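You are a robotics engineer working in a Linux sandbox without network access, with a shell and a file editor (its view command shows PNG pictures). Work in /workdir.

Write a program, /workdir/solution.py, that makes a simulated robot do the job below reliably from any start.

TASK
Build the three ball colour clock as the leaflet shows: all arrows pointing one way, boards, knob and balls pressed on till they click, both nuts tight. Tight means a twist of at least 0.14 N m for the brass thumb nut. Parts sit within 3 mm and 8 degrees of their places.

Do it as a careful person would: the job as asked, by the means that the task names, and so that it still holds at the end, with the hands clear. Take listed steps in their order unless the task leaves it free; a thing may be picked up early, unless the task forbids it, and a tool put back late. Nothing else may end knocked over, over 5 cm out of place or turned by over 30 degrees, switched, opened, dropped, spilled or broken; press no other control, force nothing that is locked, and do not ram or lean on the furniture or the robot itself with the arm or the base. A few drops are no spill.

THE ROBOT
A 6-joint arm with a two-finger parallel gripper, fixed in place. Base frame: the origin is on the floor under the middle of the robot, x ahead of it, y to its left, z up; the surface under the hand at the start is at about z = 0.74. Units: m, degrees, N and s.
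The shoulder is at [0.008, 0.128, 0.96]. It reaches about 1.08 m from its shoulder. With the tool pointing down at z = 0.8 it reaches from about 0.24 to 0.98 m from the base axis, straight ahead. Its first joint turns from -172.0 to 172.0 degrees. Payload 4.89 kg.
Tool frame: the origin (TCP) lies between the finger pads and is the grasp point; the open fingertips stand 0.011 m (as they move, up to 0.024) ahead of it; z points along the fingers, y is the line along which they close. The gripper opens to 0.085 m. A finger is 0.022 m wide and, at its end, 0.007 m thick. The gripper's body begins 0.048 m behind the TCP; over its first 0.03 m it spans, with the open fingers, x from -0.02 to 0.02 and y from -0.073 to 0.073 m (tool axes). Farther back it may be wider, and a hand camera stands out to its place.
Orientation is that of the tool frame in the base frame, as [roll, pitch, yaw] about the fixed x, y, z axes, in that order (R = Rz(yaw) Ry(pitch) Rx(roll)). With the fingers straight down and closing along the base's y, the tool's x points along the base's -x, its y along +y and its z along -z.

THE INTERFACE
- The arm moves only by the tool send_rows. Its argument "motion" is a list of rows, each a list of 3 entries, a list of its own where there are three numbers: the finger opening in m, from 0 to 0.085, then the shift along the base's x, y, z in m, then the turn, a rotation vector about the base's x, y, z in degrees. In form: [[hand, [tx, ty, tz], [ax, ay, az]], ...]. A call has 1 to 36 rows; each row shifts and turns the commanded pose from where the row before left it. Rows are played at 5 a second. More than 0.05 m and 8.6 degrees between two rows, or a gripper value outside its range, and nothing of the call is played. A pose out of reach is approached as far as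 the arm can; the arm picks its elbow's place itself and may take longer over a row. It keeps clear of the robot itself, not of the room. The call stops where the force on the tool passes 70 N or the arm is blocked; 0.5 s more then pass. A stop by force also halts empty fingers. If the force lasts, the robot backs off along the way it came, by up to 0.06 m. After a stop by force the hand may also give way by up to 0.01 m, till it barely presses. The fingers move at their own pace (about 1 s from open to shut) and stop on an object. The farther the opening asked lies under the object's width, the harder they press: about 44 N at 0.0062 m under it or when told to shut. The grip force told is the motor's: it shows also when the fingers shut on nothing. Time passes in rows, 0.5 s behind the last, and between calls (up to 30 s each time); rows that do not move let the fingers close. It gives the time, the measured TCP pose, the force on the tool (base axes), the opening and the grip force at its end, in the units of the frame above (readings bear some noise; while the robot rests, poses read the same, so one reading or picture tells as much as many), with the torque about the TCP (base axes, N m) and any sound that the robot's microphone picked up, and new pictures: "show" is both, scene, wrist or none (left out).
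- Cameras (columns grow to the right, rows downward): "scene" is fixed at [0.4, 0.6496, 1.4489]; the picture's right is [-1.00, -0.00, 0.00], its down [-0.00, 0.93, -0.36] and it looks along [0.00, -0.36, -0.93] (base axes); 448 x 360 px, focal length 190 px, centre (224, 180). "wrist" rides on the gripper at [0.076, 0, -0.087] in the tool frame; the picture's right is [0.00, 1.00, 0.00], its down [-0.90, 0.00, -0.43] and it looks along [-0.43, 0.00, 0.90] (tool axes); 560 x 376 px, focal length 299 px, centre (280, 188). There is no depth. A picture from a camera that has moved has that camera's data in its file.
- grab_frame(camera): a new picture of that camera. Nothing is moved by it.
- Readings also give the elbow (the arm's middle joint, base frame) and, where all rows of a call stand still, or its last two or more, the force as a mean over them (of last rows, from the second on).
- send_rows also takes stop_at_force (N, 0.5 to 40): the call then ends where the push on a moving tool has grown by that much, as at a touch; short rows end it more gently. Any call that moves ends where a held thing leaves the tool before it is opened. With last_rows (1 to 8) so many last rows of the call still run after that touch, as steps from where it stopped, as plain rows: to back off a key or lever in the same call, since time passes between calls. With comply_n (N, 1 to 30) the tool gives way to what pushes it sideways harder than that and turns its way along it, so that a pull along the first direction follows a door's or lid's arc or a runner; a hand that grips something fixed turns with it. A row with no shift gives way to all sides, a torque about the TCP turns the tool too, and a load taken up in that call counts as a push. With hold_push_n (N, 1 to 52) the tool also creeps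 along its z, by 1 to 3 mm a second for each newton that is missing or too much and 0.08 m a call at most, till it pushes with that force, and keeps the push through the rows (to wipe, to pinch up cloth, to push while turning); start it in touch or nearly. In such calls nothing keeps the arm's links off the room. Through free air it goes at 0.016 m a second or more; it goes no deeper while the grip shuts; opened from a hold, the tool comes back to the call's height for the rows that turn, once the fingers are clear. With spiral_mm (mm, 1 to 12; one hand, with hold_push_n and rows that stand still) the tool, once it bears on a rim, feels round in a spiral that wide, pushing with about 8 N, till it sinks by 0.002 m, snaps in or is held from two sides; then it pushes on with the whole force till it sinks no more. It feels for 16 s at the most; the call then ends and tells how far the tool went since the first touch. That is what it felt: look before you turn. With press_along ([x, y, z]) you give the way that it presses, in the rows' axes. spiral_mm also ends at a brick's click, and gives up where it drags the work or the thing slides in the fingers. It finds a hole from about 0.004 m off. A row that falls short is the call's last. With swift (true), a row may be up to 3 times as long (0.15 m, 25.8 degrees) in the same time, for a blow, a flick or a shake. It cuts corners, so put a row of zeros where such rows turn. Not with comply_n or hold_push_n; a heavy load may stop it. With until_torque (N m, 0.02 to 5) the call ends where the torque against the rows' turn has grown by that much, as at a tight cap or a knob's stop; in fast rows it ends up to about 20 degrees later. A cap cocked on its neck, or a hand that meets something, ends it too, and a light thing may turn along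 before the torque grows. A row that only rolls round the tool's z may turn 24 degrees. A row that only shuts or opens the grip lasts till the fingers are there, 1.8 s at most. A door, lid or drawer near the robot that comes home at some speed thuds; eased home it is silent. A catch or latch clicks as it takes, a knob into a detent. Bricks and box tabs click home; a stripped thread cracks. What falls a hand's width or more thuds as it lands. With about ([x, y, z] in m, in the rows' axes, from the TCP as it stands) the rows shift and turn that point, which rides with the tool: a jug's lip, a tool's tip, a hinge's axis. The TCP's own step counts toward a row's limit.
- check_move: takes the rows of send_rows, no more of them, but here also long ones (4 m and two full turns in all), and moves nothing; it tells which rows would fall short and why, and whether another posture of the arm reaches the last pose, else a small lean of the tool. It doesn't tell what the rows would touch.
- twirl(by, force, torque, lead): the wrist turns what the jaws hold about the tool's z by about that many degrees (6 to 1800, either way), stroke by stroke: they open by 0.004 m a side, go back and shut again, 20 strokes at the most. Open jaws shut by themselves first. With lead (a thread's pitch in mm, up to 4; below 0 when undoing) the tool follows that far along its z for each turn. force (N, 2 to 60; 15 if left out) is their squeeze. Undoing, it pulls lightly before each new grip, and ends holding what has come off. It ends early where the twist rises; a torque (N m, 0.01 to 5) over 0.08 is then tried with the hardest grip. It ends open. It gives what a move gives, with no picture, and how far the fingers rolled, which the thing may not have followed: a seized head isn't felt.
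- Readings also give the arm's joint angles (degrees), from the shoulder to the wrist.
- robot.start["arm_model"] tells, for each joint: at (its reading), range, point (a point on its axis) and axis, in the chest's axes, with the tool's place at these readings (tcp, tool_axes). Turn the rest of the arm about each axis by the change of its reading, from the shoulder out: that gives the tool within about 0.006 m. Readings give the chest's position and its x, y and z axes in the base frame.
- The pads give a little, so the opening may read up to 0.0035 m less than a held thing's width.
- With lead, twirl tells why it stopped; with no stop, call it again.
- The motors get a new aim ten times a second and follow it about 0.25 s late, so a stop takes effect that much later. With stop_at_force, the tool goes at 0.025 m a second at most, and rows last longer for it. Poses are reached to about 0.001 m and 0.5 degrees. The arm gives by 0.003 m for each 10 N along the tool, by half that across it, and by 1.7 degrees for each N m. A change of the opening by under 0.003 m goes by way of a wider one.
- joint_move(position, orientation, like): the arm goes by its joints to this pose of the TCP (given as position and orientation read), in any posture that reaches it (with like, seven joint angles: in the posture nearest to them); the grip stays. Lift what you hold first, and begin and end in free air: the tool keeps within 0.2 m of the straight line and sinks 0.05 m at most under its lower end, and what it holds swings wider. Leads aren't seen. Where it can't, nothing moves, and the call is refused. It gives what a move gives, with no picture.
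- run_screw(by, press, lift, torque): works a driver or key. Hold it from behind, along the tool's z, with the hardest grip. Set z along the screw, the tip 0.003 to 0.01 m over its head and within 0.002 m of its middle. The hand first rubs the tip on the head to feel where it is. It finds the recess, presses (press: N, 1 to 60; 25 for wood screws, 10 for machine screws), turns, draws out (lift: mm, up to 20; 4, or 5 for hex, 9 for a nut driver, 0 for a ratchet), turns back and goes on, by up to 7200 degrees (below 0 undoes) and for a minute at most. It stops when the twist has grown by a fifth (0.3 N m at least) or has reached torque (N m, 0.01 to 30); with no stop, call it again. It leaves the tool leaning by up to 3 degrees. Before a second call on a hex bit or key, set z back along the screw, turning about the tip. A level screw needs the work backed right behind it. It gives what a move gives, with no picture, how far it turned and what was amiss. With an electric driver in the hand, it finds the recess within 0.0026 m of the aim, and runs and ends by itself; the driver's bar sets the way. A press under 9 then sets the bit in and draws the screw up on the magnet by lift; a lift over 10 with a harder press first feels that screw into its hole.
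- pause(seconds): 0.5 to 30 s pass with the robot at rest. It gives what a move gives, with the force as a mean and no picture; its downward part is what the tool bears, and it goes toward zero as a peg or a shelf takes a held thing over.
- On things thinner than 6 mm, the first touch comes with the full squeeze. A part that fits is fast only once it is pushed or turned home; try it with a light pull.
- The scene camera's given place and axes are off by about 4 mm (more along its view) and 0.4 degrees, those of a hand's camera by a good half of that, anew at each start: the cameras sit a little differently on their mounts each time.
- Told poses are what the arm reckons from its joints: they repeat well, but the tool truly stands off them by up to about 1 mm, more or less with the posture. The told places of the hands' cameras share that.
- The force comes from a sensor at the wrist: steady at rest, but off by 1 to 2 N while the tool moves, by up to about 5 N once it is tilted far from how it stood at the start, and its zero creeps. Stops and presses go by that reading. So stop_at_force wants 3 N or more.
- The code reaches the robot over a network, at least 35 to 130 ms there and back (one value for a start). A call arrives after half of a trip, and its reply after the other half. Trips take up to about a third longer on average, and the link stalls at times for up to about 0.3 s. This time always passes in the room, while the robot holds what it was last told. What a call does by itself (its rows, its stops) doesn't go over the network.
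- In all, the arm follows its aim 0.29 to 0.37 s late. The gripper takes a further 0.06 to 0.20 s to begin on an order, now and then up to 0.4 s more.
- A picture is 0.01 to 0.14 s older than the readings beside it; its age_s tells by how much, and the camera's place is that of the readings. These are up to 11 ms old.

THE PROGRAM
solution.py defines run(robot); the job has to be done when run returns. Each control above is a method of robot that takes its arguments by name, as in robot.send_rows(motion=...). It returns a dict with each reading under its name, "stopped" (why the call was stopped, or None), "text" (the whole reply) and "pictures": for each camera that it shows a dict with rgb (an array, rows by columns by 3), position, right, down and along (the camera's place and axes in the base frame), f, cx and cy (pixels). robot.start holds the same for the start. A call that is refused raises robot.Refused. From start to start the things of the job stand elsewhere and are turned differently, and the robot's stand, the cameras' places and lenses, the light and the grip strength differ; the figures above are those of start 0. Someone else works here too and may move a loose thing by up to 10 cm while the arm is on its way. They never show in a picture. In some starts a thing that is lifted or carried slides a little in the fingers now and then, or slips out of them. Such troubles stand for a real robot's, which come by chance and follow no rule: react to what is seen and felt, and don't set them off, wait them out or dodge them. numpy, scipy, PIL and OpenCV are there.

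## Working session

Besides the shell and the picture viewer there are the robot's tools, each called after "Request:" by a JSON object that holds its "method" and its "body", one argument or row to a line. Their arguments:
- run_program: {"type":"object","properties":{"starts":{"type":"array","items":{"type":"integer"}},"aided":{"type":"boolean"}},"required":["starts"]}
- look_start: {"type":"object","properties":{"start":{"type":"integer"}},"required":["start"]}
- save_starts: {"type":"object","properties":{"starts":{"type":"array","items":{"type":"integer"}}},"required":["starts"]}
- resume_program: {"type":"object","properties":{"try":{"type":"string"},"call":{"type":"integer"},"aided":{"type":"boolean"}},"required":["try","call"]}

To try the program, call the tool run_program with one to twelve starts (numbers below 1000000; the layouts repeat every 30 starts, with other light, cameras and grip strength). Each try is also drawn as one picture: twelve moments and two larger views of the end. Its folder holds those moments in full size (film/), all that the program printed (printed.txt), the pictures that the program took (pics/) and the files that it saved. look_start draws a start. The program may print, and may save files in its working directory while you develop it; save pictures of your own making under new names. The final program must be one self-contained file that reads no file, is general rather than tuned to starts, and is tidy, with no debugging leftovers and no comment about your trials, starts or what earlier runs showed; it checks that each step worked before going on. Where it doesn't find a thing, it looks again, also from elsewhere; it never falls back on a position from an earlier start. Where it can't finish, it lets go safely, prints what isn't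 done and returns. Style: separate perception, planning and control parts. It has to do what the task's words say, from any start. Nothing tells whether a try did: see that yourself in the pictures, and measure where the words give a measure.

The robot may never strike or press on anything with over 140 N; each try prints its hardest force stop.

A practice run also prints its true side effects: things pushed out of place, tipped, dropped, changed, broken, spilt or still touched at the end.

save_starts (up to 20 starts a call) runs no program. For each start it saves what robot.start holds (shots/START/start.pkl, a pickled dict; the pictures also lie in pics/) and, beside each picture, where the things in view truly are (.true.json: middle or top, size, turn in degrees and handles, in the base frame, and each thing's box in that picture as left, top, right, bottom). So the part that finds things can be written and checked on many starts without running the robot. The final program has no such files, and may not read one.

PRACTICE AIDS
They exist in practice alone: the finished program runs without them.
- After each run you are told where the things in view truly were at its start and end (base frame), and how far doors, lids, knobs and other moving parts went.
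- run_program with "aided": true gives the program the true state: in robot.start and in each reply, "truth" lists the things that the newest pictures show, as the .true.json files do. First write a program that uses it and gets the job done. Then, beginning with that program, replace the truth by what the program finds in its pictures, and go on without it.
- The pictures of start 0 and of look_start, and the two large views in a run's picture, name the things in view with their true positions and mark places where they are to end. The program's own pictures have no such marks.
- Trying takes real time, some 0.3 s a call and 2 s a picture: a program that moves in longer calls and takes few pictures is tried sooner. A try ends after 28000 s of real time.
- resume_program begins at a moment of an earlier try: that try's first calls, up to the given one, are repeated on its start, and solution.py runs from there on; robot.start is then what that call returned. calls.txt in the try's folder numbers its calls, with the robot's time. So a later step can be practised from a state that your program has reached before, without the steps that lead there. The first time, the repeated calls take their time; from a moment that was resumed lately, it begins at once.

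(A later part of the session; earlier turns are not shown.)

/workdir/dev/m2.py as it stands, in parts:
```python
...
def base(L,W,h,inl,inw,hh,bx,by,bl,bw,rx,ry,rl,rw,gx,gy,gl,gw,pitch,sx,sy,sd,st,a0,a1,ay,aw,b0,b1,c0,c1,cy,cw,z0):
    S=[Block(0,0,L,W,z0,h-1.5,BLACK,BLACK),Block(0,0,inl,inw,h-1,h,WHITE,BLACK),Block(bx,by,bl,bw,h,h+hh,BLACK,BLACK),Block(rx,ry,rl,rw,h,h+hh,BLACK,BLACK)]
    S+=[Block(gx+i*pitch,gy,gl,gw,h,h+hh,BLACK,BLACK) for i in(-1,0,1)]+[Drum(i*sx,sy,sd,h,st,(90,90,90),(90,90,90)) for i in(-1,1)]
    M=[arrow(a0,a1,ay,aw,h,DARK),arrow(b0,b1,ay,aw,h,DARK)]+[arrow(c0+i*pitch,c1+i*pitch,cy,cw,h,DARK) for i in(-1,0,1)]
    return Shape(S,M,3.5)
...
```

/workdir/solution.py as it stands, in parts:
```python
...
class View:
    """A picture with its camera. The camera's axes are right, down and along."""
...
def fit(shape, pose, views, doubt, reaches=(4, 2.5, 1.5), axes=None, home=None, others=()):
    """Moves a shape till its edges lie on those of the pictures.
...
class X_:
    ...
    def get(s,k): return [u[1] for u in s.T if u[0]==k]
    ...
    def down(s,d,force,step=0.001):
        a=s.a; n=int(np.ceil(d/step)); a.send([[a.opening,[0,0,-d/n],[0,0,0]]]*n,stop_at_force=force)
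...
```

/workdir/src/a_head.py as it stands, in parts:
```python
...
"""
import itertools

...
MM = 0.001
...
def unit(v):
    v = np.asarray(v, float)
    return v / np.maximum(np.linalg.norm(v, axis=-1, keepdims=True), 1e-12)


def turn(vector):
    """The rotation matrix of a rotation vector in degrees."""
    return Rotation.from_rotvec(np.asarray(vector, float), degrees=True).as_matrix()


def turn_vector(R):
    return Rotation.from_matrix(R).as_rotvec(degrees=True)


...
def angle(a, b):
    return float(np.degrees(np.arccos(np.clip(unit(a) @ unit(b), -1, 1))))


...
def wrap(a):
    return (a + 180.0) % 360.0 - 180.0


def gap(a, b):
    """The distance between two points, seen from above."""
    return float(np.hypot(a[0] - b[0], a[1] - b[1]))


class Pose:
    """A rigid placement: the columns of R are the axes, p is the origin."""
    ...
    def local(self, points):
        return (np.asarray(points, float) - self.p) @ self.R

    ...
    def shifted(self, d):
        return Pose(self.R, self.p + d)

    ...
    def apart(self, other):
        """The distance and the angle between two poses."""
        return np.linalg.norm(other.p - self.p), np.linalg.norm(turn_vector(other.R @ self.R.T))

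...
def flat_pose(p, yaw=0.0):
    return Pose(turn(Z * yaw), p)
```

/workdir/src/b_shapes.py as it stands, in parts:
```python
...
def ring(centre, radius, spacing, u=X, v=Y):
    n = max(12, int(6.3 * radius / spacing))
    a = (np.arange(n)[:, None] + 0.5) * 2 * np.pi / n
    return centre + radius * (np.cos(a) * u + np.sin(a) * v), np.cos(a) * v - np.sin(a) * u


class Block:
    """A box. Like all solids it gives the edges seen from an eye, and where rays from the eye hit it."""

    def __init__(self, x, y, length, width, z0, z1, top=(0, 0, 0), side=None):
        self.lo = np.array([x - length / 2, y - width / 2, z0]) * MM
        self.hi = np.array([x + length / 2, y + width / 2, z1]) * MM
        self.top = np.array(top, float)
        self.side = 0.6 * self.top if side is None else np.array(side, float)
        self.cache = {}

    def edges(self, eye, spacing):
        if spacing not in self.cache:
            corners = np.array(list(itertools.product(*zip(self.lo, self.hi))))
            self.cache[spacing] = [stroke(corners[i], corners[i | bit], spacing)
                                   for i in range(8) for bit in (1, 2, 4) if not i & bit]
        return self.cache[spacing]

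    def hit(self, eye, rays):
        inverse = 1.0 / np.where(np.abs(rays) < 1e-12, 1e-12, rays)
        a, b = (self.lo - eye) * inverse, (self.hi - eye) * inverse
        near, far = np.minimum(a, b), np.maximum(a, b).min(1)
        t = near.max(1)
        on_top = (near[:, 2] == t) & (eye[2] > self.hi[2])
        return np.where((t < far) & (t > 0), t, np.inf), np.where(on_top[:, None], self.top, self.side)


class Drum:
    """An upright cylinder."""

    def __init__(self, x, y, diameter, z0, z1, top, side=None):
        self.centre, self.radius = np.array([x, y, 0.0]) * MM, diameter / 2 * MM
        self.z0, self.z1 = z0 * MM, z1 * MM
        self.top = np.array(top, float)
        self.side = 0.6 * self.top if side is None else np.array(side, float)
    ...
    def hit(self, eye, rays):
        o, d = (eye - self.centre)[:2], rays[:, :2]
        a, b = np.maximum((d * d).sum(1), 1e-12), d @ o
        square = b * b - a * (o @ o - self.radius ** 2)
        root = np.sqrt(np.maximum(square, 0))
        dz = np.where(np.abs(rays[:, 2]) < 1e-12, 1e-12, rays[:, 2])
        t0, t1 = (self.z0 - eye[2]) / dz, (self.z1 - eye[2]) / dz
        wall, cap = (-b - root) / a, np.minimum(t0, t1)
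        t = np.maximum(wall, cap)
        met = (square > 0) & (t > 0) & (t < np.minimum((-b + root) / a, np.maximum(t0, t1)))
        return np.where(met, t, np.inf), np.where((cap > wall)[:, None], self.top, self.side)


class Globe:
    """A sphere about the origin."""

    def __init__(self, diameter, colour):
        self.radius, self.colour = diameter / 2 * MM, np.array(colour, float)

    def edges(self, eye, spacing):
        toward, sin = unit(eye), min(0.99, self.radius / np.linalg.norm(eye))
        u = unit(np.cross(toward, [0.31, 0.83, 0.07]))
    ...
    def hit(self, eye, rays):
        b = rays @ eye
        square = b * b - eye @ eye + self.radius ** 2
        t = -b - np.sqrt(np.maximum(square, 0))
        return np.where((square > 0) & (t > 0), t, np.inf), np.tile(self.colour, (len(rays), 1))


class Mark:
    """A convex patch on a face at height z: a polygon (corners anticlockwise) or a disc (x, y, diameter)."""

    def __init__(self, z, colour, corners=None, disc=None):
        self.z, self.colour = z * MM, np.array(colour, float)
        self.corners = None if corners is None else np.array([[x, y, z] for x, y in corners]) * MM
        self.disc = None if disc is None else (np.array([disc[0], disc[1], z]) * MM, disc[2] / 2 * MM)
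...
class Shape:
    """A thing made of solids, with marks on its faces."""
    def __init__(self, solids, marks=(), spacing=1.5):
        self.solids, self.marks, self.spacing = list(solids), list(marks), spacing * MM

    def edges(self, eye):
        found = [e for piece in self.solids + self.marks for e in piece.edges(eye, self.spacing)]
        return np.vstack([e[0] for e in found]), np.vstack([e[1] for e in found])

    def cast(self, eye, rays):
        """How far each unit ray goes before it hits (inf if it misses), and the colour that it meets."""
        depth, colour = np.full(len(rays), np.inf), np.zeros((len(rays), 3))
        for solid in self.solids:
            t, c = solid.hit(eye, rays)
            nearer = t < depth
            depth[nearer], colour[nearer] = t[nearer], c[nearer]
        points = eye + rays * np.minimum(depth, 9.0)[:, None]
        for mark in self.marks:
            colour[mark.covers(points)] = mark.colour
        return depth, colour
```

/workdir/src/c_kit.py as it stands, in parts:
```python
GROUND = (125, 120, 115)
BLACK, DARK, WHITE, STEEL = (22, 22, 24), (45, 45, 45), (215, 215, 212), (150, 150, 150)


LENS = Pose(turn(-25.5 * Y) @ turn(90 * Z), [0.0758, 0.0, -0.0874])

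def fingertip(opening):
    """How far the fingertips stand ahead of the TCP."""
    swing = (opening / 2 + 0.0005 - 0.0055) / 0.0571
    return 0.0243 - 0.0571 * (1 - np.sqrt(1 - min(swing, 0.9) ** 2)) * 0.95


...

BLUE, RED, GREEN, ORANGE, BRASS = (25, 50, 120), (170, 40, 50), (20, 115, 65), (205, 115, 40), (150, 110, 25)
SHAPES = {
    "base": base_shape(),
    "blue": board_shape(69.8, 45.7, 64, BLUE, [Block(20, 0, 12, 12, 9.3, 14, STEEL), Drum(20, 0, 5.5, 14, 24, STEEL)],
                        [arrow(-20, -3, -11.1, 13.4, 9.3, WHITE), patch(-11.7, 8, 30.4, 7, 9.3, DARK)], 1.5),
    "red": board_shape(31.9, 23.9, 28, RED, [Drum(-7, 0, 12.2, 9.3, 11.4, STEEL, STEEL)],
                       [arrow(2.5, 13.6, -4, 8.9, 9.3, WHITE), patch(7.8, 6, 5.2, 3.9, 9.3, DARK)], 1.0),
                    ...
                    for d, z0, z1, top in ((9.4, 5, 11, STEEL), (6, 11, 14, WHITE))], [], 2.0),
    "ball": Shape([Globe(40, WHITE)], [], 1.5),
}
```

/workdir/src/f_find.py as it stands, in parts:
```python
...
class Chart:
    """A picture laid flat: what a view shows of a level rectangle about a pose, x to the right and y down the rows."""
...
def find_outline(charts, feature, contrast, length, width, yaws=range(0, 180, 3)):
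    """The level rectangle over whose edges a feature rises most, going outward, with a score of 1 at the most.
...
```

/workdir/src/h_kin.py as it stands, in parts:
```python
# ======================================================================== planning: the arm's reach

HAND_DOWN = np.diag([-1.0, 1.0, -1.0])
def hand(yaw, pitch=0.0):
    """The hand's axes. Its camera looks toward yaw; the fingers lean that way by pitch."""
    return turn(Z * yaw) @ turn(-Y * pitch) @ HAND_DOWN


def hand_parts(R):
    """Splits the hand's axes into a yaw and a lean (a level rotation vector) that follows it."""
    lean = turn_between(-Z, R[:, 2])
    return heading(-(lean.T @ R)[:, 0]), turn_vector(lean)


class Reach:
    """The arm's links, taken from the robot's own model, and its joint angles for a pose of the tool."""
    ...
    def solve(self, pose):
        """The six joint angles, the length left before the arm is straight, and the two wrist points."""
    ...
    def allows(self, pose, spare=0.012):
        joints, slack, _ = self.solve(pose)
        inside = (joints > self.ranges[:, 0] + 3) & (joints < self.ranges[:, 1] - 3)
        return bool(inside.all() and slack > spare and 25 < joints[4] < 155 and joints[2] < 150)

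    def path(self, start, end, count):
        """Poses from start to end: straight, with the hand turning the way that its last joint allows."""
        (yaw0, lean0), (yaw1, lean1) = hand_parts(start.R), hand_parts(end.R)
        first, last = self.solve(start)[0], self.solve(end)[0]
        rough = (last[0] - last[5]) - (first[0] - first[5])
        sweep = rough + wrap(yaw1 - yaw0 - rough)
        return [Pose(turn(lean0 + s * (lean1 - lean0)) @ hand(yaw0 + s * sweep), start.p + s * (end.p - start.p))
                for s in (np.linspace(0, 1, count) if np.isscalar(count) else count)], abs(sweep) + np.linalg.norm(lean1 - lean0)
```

View /workdir/pics/a.png

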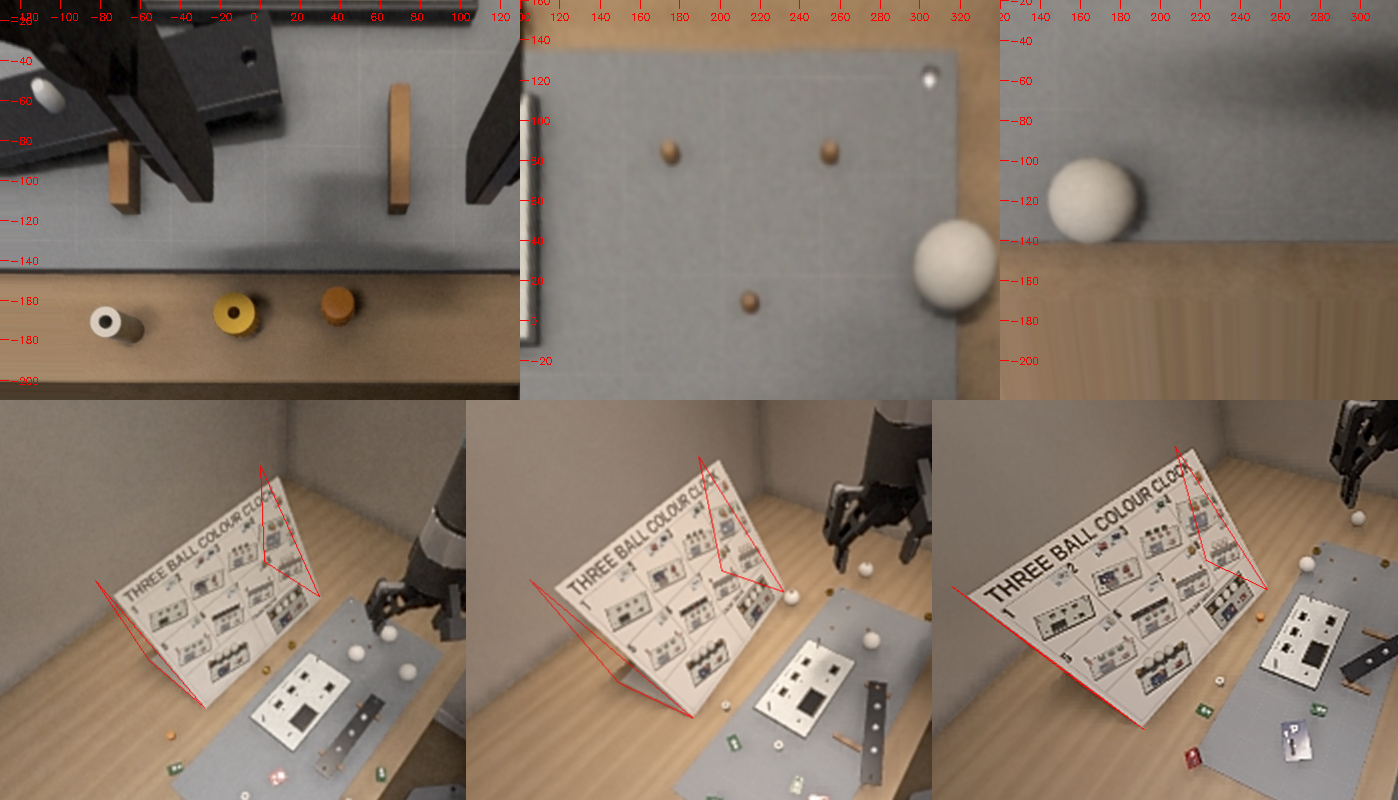

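```bash
cd /workdir && python - <<'E'
s=open('src/b_shapes.py').read()
s=s.replace('''    """A box. Like all solids it gives the edges seen from an eye, and where rays from the eye hit it."""
''','''    """A box. Every solid gives its edges seen from an eye, where rays hit it, how far points are, and its skin."""
''')
s=s.replace('''np.where(on_top[:, None], self.top, self.side)

''','''np.where(on_top[:, None], self.top, self.side)

    def distance(self, points):
        return outside(np.maximum(self.lo - points, points - self.hi))

    def skin(self, spacing):
        grid = np.stack(np.meshgrid(*(spread(a, b, spacing) for a, b in zip(self.lo, self.hi))), -1).reshape(-1, 3)
        return grid[self.distance(grid) > -1e-9]

''',1)
s=s.replace('''np.where((cap > wall)[:, None], self.top, self.side)

''','''np.where((cap > wall)[:, None], self.top, self.side)

    def distance(self, points):
        across = np.linalg.norm((points - self.centre)[..., :2], axis=-1) - self.radius
        return outside(np.stack([across, np.maximum(self.z0 - points[..., 2], points[..., 2] - self.z1)], -1))

    def skin(self, spacing):
        return np.vstack([ring(self.centre + z * Z, self.radius, spacing)[0]
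                          for z in spread(self.z0, self.z1, spacing)])

''',1)
s=s.replace('''np.tile(self.colour, (len(rays), 1))

''','''np.tile(self.colour, (len(rays), 1))

    def distance(self, points):
        return np.linalg.norm(points, axis=-1) - self.radius

    def skin(self, spacing):
        return self.radius * unit(Block(0, 0, 30, 30, -15, 15).skin(spacing))

''',1)
s=s.replace('''class Block:''','''def spread(a, b, spacing):
    return np.linspace(a, b, int(np.ceil((b - a) / spacing)) + 1)


def outside(beyond):
    """The distance from a solid, below zero inside it, from how far a point is beyond each pair of its faces."""
    return np.linalg.norm(np.maximum(beyond, 0), axis=-1) + np.minimum(beyond.max(-1), 0)


class Block:''',1)
s=s.replace('''spacing * MM

    def edges(self, eye):''','''spacing * MM

    @functools.cached_property
    def skin(self):
        return np.vstack([solid.skin(4 * self.spacing) for solid in self.solids])

    @functools.cached_property
    def bounds(self):
        return self.skin.min(0), self.skin.max(0)

    @property
    def middle(self):
        return (self.bounds[0] + self.bounds[1]) / 2

    @property
    def size(self):
        return self.bounds[1] - self.bounds[0]

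    def distance(self, points, far=0.05):
        """How far points are from the shape; beyond far, only from the box round it."""
        found = outside(np.maximum(self.bounds[0] - points, points - self.bounds[1]))
        near = found < far
        if near.any():
            found[near] = np.min([solid.distance(points[near]) for solid in self.solids], 0)
        return found

    def edges(self, eye):''',1)
s=s.rstrip('\n')+'\n\n\n'
open('src/b_shapes.py','w').write(s)
s=open('src/a_head.py').read().replace('import itertools','import functools\nimport itertools'); open('src/a_head.py','w').write(s)
s=open('src/c_kit.py').read()
s=s.replace('''    "ball": Shape([Globe(40, WHITE)], [], 1.5),
}
''','''    "ball": Shape([Globe(40, WHITE)], [], 1.5),
    "mat": Shape([Block(0, 0, 640, 280, 0, 8, GREY), Drum(305, 125, 10, 8, 11, STEEL)]
                 + [Block(x, -80, 10, 60, 8, 18, WOOD) for x in (-70, 70)]
                 + [Drum(x, y, 9, 8, 15, WOOD) for x, y in ((175, 85), (255, 85), (215, 10))], [], 6.0),
    "page": Shape([Block(0, 148.5, 420, 297, -2, 0, WHITE)], [], 8.0),
    "leaflet": Shape([Block(0, 148.5, 424, 300, -172, 1, WHITE)], [], 20.0),
    "back": Shape([Block(0, 400, 1200, 500, 0, 275)], [], 50.0),
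    "wall": Shape([Block(675, 0, 200, 2000, -100, 900)], [], 100.0),
}
TABLE_HEIGHT, MAT_TOP, LEAFLET_LEAN = 0.74, 0.008, 63.0
''')
s=s.replace('''BLUE, RED, GREEN,''','''GREY, WOOD = (120, 125, 135), (165, 120, 80)
BLUE, RED, GREEN,''')
s=s.replace("(150, 150, 150)\n\n\nLENS","(150, 150, 150)\nLENS")
open('src/c_kit.py','w').write(s.rstrip('\n')+'\n\n\n')
E
cat > src/g_bench.py <<'E'
# ======================================================================== planning: the bench and the room round the hand

class Thing:
    """Something that stands on the bench."""

    def __init__(self, kind, pose, shape=None):
        self.kind, self.pose, self.shape = kind, pose, shape or SHAPES[kind]

    @property
    def middle(self):
        return self.pose(self.shape.middle)


class Bench:
    """What is known of the bench. The mat's axes: x along it, y away from the robot, the origin on the table."""

    def __init__(self, mat):
        self.mat, self.leaflet, self.base = mat, None, None
        self.fitted, self.loose = [], []

    @property
    def table(self):
        return self.mat.p[2]

    def ground(self, point):
        on_mat = SHAPES["mat"].solids[0].distance(self.mat.local(point) * [1, 1, 0] + MM * Z) < 0
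        return self.table + MAT_TOP * on_mat

    def clock(self):
        """The base and the parts on it."""
        if self.base is None:
            return []
        return [Thing("base", self.base)] + [Thing(part.kind, self.base @ part.pose) for part in self.fitted]

    def fixtures(self):
        behind = Thing("back", self.mat) if self.leaflet is None else Thing("leaflet", self.leaflet)
        return [Thing("mat", self.mat), Thing("wall", self.mat), behind]

    def things(self, without=None):
        return self.fixtures() + self.clock() + [thing for thing in self.loose if thing is not without]

    def distance(self, points, things):
        found = points[..., 2] - self.table
        for thing in things:
            found = np.minimum(found, thing.shape.distance(thing.pose.local(points)))
        return found


@functools.lru_cache(64)
def hand_balls(opening):
    """The hand as balls in the tool's axes: their middles and radii."""
    half, tip = opening / 2, fingertip(opening)
    rows = [(0.0, 7.0, 11.0), (5.0, 7.5, 11.0), (10.0, 8.0, 11.0), (15.0, 12.0, 11.0), (22.0, 14.0, 11.0),
            (30.0, 14.0, 11.0)]
    balls = [(x * MM, side * (half + y * MM), tip - back * MM, 0.0) for back, thick, wide in rows for side in (-1, 1)
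             for x in np.linspace(-wide, wide, 6) for y in (0.0, thick)]
    for side, x in itertools.product((-1, 1), (-0.006, 0.006)):
        balls += [(x, side * (half + 0.011), tip - 0.045, 0.011), (x, side * (half / 2 + 0.036), tip - 0.060, 0.014),
                  (x, side * (half / 2 + 0.036), tip - 0.080, 0.015)]
    balls += [(0, y, -0.068, 0.021) for y in (-0.02, 0, 0.02)] + [(0, 0, z, 0.043) for z in (-0.11, -0.15, -0.19)]
    balls += [(0.082, y, -0.099, 0.024) for y in (-0.025, 0, 0.025)]
    return np.array(balls)[:, :3], np.array(balls)[:, 3]


def stacked(poses, points):
    """The same points at many poses."""
    return points @ np.array([pose.R.T for pose in poses]) + np.array([pose.p for pose in poses])[:, None]


E
python - <<'E'
s=open('/workdir/src/h_kin.py').read()
s=s.replace("# ======================================================================== planning: the arm's reach\n","# ======================================================================== planning: the arm's reach and its ways\n")
i=s.index("    def path(")
s=s[:i]+'''    def path(self, start, end, step=0.02, swing=8.0):
        """Poses from start to end: straight, eased at the ends, the hand turning the way its last joint allows."""
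        (yaw0, lean0), (yaw1, lean1) = hand_parts(start.R), hand_parts(end.R)
        first, last = self.solve(start)[0], self.solve(end)[0]
        rough = (last[0] - last[5]) - (first[0] - first[5])
        sweep = rough + wrap(yaw1 - yaw0 - rough)
        n = int(np.ceil(max(np.linalg.norm(end.p - start.p) / step,
                            (abs(sweep) + np.linalg.norm(lean1 - lean0)) / swing, 1)))
        return [Pose(turn(lean0 + s * (lean1 - lean0)) @ hand(yaw0 + s * sweep), start.p + s * (end.p - start.p))
                for s in np.concatenate([[0], (np.arange(n) + 0.5) / n, [1]])]


class Ways:
    """Finds poses and ways that the arm reaches with room to spare."""

    def __init__(self, bench, reach):
        self.bench, self.reach = bench, reach

    def room(self, poses, opening, without=None, things=None):
        """The least distance between the hand and the things on the bench, for each pose."""
        middles, radii = hand_balls(round(opening, 4))
        things = self.bench.things(without) if things is None else things
        return (self.bench.distance(stacked(poses, middles), things) - radii).min(1)

    def reaches(self, pose, spare=0.012):
        """Whether the arm gets there, with its wrist clear of the wall and the leaflet."""
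        wrist = self.reach.solve(pose)[2]
        return self.reach.allows(pose, spare) and self.bench.distance(wrist, self.bench.fixtures()).min() > 0.066

    def free(self, poses, opening, load, margin):
        """Whether the hand, and the thing that it holds, keep that far from all else at these poses."""
        if self.room(poses, opening).min() < margin:
            return False
        if load is None:
            return True
        return self.bench.distance(stacked(poses, load.pose(load.shape.skin)), self.bench.things()).min() > margin

    def hop(self, start, end, opening, load):
        """The corners of the lowest way up, across and down."""
        for z in np.arange(min(start.p[2], end.p[2]), 1.12, 0.01):
            corners = [start] + [pose.shifted(max(0.0, z - pose.p[2]) * Z) for pose in (start, end)] + [end]
            across = self.reach.path(*corners[1:3])
            if self.free(across, opening, load, 0.009):
                return corners[1:] if all(self.reaches(pose, 0.003) for pose in across) else None
        return None

    def route(self, start, end, opening, load=None):
        """The corners of a way from start to end, by a place over the mat if need be; None if there is none."""
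        direct = self.hop(start, end, opening, load)
        if direct:
            return direct
        for z, y, pose in itertools.product((0.87, 0.95, 1.04), (-0.03, -0.12, 0.05), (start, end)):
            via = Pose(hand(hand_parts(pose.R)[0]), self.bench.mat([0, y, z - self.bench.table]))
            first = self.hop(start, via, opening, load)
            second = first and self.hop(via, end, opening, load)
            if second:
                return first + second
        return None

    def viewpoints(self, point, distance, now, opening, earlier=(), slant=20.0):
        """Poses from which the hand's camera sees a point well, and from another side than these earlier eyes."""
        found = []
        facing = hand_parts(now.R)[0]
        for yaw, pitch, longer in itertools.product(range(0, 360, 30), (-30, -15, 0, 15, 25), (1.0, 1.25, 1.6)):
            R = hand(self.bench.mat.yaw + yaw, pitch)
            pose = Pose(R, point - R @ LENS(unit([0, -0.17, 1]) * distance * longer))
            back = pose(LENS.p) - point
            alike = sum(max(0.0, 45 - angle(back, eye - point)) for eye in earlier)
            cost = abs(angle(back, Z) - slant) / 20 + 4 * (longer - 1) + alike / 8
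            found.append((cost + abs(wrap(self.bench.mat.yaw + yaw - facing)) / 180, pose))
        for _, pose in sorted(found, key=lambda f: f[0]):
            sight = point + np.linspace(0.25, 1, 12)[:, None] * (pose(LENS.p) - point)
            if self.reaches(pose) and self.room([pose], opening)[0] > 0.02 \\
                    and self.bench.distance(sight, self.bench.fixtures()).min() > 0.005:
                yield pose


'''
open('/workdir/src/h_kin.py','w').write(s)
E
cat >> src/f_find.py <<'E'


def find_mat(views):
    """The mat's pose, or None."""
    charts = [Chart(view, flat_pose([0.45, 0.2, TABLE_HEIGHT + MAT_TOP]), (1.8, 1.8), 0.006) for view in views]
    score, pose = find_outline(charts, warmth, 0.1, 0.64, 0.28)
    if pose.R[:, 1] @ pose.p < 0:
        pose = pose @ flat_pose([0, 0, 0], 180)
    return pose.shifted(-MAT_TOP * Z) if score > 0.6 else None


def find_leaflet(views, mat):
    """The pose of the leaflet's page, or None: its foot is a pale line on the wood behind the mat."""
    charts = [Chart(view, mat @ flat_pose([0, 0.27, 0]), (0.9, 0.26), 0.004) for view in views]
    score, foot = find_outline(charts, warmth, 0.06, 0.42, 0.0, range(-24, 25, 2))
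    page = foot @ Pose(turn(LEAFLET_LEAN * X))
    found = fit(SHAPES["page"], page, views, [30, 10, 1, 1, 0.3, 3], (12, 8, 4, 2), axes=foot.R)
    return found.pose if score > 0.5 else None


E
cat > src/k_arm.py <<'E'
# ======================================================================== control: the arm

class Trouble(Exception):
    """A step has not gone as planned; it may be tried again."""


class Arm:
    """Sends the robot's calls and keeps its last readings."""

    def __init__(self, robot):
        self.robot, self.reach = robot, Reach(robot.start)
        self.opening, self.mount, self.clicks = WIDE, Pose(), 0
        self.read(robot.start)

    def read(self, reply):
        self.pose = Pose(Rotation.from_euler("xyz", reply["orientation"], degrees=True).as_matrix(), reply["position"])
        self.force, self.width = np.array(reply["ft_force"]), reply["gripper_width"]
        self.text, self.stopped = reply.get("text", ""), reply.get("stopped")
        self.clicks += any(line.startswith("heard") and ("snap" in line or "click" in line)
                           for line in self.text.split("\n"))
        self.reply = reply

    def row(self, shift=(0, 0, 0), spin=(0, 0, 0)):
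        return [float(self.opening), [float(s) for s in shift], [float(s) for s in spin]]

    def rows(self, poses):
        return [self.row(b.p - a.p, turn_vector(b.R @ a.R.T)) for a, b in zip(poses, poses[1:])]

    def send(self, rows, **options):
        """Plays rows; tells whether all of them ran."""
        for i in range(0, len(rows), 36):
            self.read(self.robot.send_rows(motion=rows[i:i + 36], **options))
            if self.stopped or "out of reach" in self.text:
                return False
        return True

    def follow(self, corners, step=0.04):
        """Goes from corner to corner in straight lines, resting at each."""
        rows, here = [], self.pose
        for corner in corners:
            if max(np.divide(here.apart(corner), (0.0002, 0.2))) > 1:
                rows += self.rows(self.reach.path(here, corner, step, 7.5)) + [self.row()]
                here = corner
        if not self.send(rows):
            raise Trouble("the arm stopped on its way: %s" % (self.stopped or "out of reach"))

    def set_fingers(self, opening):
        self.opening = float(np.clip(opening, 0.0, WIDE))
        self.send([self.row()] * 2)

    def look(self):
        self.grabbed = self.robot.grab_frame(camera="wrist")
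        return View(self.grabbed["pictures"]["wrist"], self.pose, self.width, self.mount)


E
python - <<'E'
s=open('/workdir/src/c_kit.py').read()
s=s.replace("LENS = Pose(","WIDE = 0.085\nLENS = Pose(")
open('/workdir/src/c_kit.py','w').write(s)
E
cat > dev/d1.py <<'E'
import pickle
NAMES={'clock':'base','black':'bar','cream':'spacer','blue':'blue','red':'red','green':'green','orange':'knob','brass':'nut','white':'ball'}
def run(robot):
    arm=Arm(robot); D={'scene':robot.start['pictures']['scene'],'views':[]}; T=[]
    scene=View(D['scene']); bench=Bench(find_mat([scene])); ways=Ways(bench,arm.reach)
    def look(tag,point,dist,earlier=(),slant=20):
        for pose in itertools.islice(ways.viewpoints(point,dist,arm.pose,WIDE,earlier,slant),8):
            r=ways.route(arm.pose,pose,WIDE)
            if r: break
        else: print('no view',tag); return None
        arm.follow(r); v=arm.look(); tr=arm.grabbed.get('truth',[])
        D['views'].append((tag,arm.grabbed['pictures']['wrist'],tr,arm.pose.R,arm.pose.p,arm.width))
        for t in tr:
            k=NAMES.get(t['name'].split()[0])
            if k: T[:]=[u for u in T if not(u[0]==k and (gap(u[1]['centre'],t['centre'])<0.015 or k in('base','bar','blue','red','knob')))]+[(k,t)]
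        return v
    try:
        V=[look('top',bench.mat([0,0.1,0]),0.45)]
        bench.leaflet=find_leaflet(V+[scene],bench.mat)
        l=[t for t in arm.grabbed['truth'] if 'leaflet' in t['name']]
        if l and bench.leaflet: print('leaflet err',flat_pose(l[0]['centre'],l[0]['yaw']).local(bench.leaflet.p).round(3),round(bench.leaflet.yaw-l[0]['yaw'],1))
        else: print('leaflet',bench.leaflet)
        for x,y in((-0.3,0.13),(-0.3,-0.08),(0,-0.08),(0.3,-0.08),(0.3,0.13)):
            look('survey',bench.mat([x,y,0]),0.36,slant=10)
        b=[t for k,t in T if k=='base'][0]; bench.base=flat_pose(b['centre'][:2]+[0.748],b['yaw']); E=[]
        for slant in(5,38,38,38,38):
            v=look('cal',bench.base([0,0,0.01]),0.2,E,slant); E.append(v.eye)
        for i,(k,t) in enumerate(list(T)):
            if k=='base': continue
            E=[]
            for slant in(15,32):
                v=look(f'{k}.{i}',np.array(t['centre']),0.21 if k=='bar' else 0.175,E,slant)
                if v: E.append(v.eye)
        arm.set_fingers(0); print('grip',arm.reply['finger_force'],len(T)); arm.set_fingers(WIDE)
    except Trouble as e: print(e,arm.text)
    pickle.dump(D,open('data.pkl','wb'))
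E
cat > mk.sh <<'E'
cd /workdir; cat src/[a-k]_*.py dev/$1.py > solution.py
E
sh mk.sh d1; python -c "exec(open('solution.py').read())"
```

```text
(no output)
```

Request:
{"method": "run_program", "body": {
  "starts": [0,15],
  "aided": true
}}

```text
start 0: the program ran to its end; ended at 169 s after 81 calls; force stops 0; side effects: none; picture: runs/017_start0/film.png
truly, at the start (base frame, m): clock kit base middle [0.455, 0.467, 0.769], turned -45.0 degrees; black ball bar middle [0.362, 0.373, 0.765], turned -45.0 degrees; blue controller board middle [0.226, 0.646, 0.76], turned -44.0 degrees; red timekeeper board middle [0.132, 0.622, 0.746], turned -102.0 degrees; green lamp board middle [0.221, 0.474, 0.755], turned 72.0 degrees; green lamp board middle [0.147, 0.704, 0.747], turned -7.0 degrees; green lamp board middle [0.141, 0.528, 0.755], turned -84.0 degrees; brass thumb nut middle [0.555, 0.508, 0.749], turned -178.0 degrees; brass thumb nut middle [0.471, 0.255, 0.755], turned -55.0 degrees; white diffuser ball middle [0.73, 0.238, 0.76], turned 110.0 degrees; white diffuser ball middle [0.449, 0.164, 0.76], turned 125.0 degrees; white diffuser ball middle [0.755, 0.376, 0.76], turned -33.0 degrees; grey project board middle [0.42, 0.431, 0.749], turned -45.0 degrees; colour clock leaflet middle [0.634, 0.67, 0.873], turned -50.0 degrees
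truly, at the end (base frame, m): clock kit base middle [0.455, 0.467, 0.769], turned -45.0 degrees; black ball bar middle [0.362, 0.373, 0.765], turned -45.0 degrees; blue controller board middle [0.226, 0.646, 0.76], turned -44.0 degrees; red timekeeper board middle [0.132, 0.622, 0.746], turned -102.0 degrees; green lamp board middle [0.221, 0.474, 0.755], turned 72.0 degrees; green lamp board middle [0.147, 0.704, 0.747], turned -7.0 degrees; green lamp board middle [0.141, 0.528, 0.755], turned -84.0 degrees; brass thumb nut middle [0.555, 0.508, 0.749], turned -178.0 degrees; white diffuser ball middle [0.73, 0.238, 0.76], turned 110.0 degrees; white diffuser ball middle [0.449, 0.164, 0.76], turned 125.0 degrees; white diffuser ball middle [0.755, 0.376, 0.76], turned -33.0 degrees; colour clock leaflet middle [0.634, 0.67, 0.873], turned -50.0 degrees; grey project board middle [0.42, 0.431, 0.749], turned -45.0 degrees
leaflet err [ 0.003 -0.095 -0.132] -0.1
grip 32.3 15

start 15: the program ran to its end; ended at 157 s after 80 calls; force stops 0; side effects: none; picture: runs/017_start15/film.png
truly, at the start (base frame, m): clock kit base middle [0.455, 0.679, 0.769], turned -45.0 degrees; black ball bar middle [0.362, 0.585, 0.765], turned -45.0 degrees; cream spacer middle [0.206, 0.704, 0.757], turned 43.0 degrees; cream spacer middle [0.269, 0.619, 0.757], turned 57.0 degrees; blue controller board middle [0.27, 0.731, 0.76], turned 0.0 degrees; red timekeeper board middle [0.083, 0.763, 0.746], turned -140.0 degrees; green lamp board middle [0.525, 0.536, 0.755], turned 170.0 degrees; green lamp board middle [0.182, 0.934, 0.747], turned -118.0 degrees; green lamp board middle [0.373, 0.943, 0.747], turned 30.0 degrees; orange setting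 knob middle [0.322, 0.482, 0.747], turned -9.0 degrees; brass thumb nut middle [0.571, 0.375, 0.755], turned 179.0 degrees; brass thumb nut middle [0.461, 0.458, 0.755], turned 8.0 degrees; white diffuser ball middle [0.779, 0.493, 0.76], turned 102.0 degrees; white diffuser ball middle [0.457, 0.338, 0.76], turned -167.0 degrees; white diffuser ball middle [0.619, 0.535, 0.768], turned 40.0 degrees; grey project board middle [0.42, 0.643, 0.749], turned -45.0 degrees
truly, at the end (base frame, m): clock kit base middle [0.455, 0.679, 0.769], turned -45.0 degrees; black ball bar middle [0.362, 0.585, 0.765], turned -45.0 degrees; blue controller board middle [0.27, 0.731, 0.76], turned 0.0 degrees; red timekeeper board middle [0.083, 0.763, 0.746], turned -140.0 degrees; green lamp board middle [0.525, 0.536, 0.755], turned 170.0 degrees; green lamp board middle [0.182, 0.934, 0.747], turned -118.0 degrees; green lamp board middle [0.373, 0.943, 0.747], turned 30.0 degrees; brass thumb nut middle [0.571, 0.375, 0.755], turned 179.0 degrees; brass thumb nut middle [0.461, 0.458, 0.755], turned 8.0 degrees; white diffuser ball middle [0.779, 0.493, 0.76], turned 102.0 degrees; white diffuser ball middle [0.457, 0.338, 0.76], turned -167.0 degrees; white diffuser ball middle [0.619, 0.535, 0.768], turned 40.0 degrees; grey project board middle [0.42, 0.643, 0.749], turned -45.0 degrees; colour clock leaflet middle [0.643, 0.832, 0.873], turned -44.0 degrees
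leaflet err [-0.001 -0.093 -0.133] -0.1
grip 22.2 15
```

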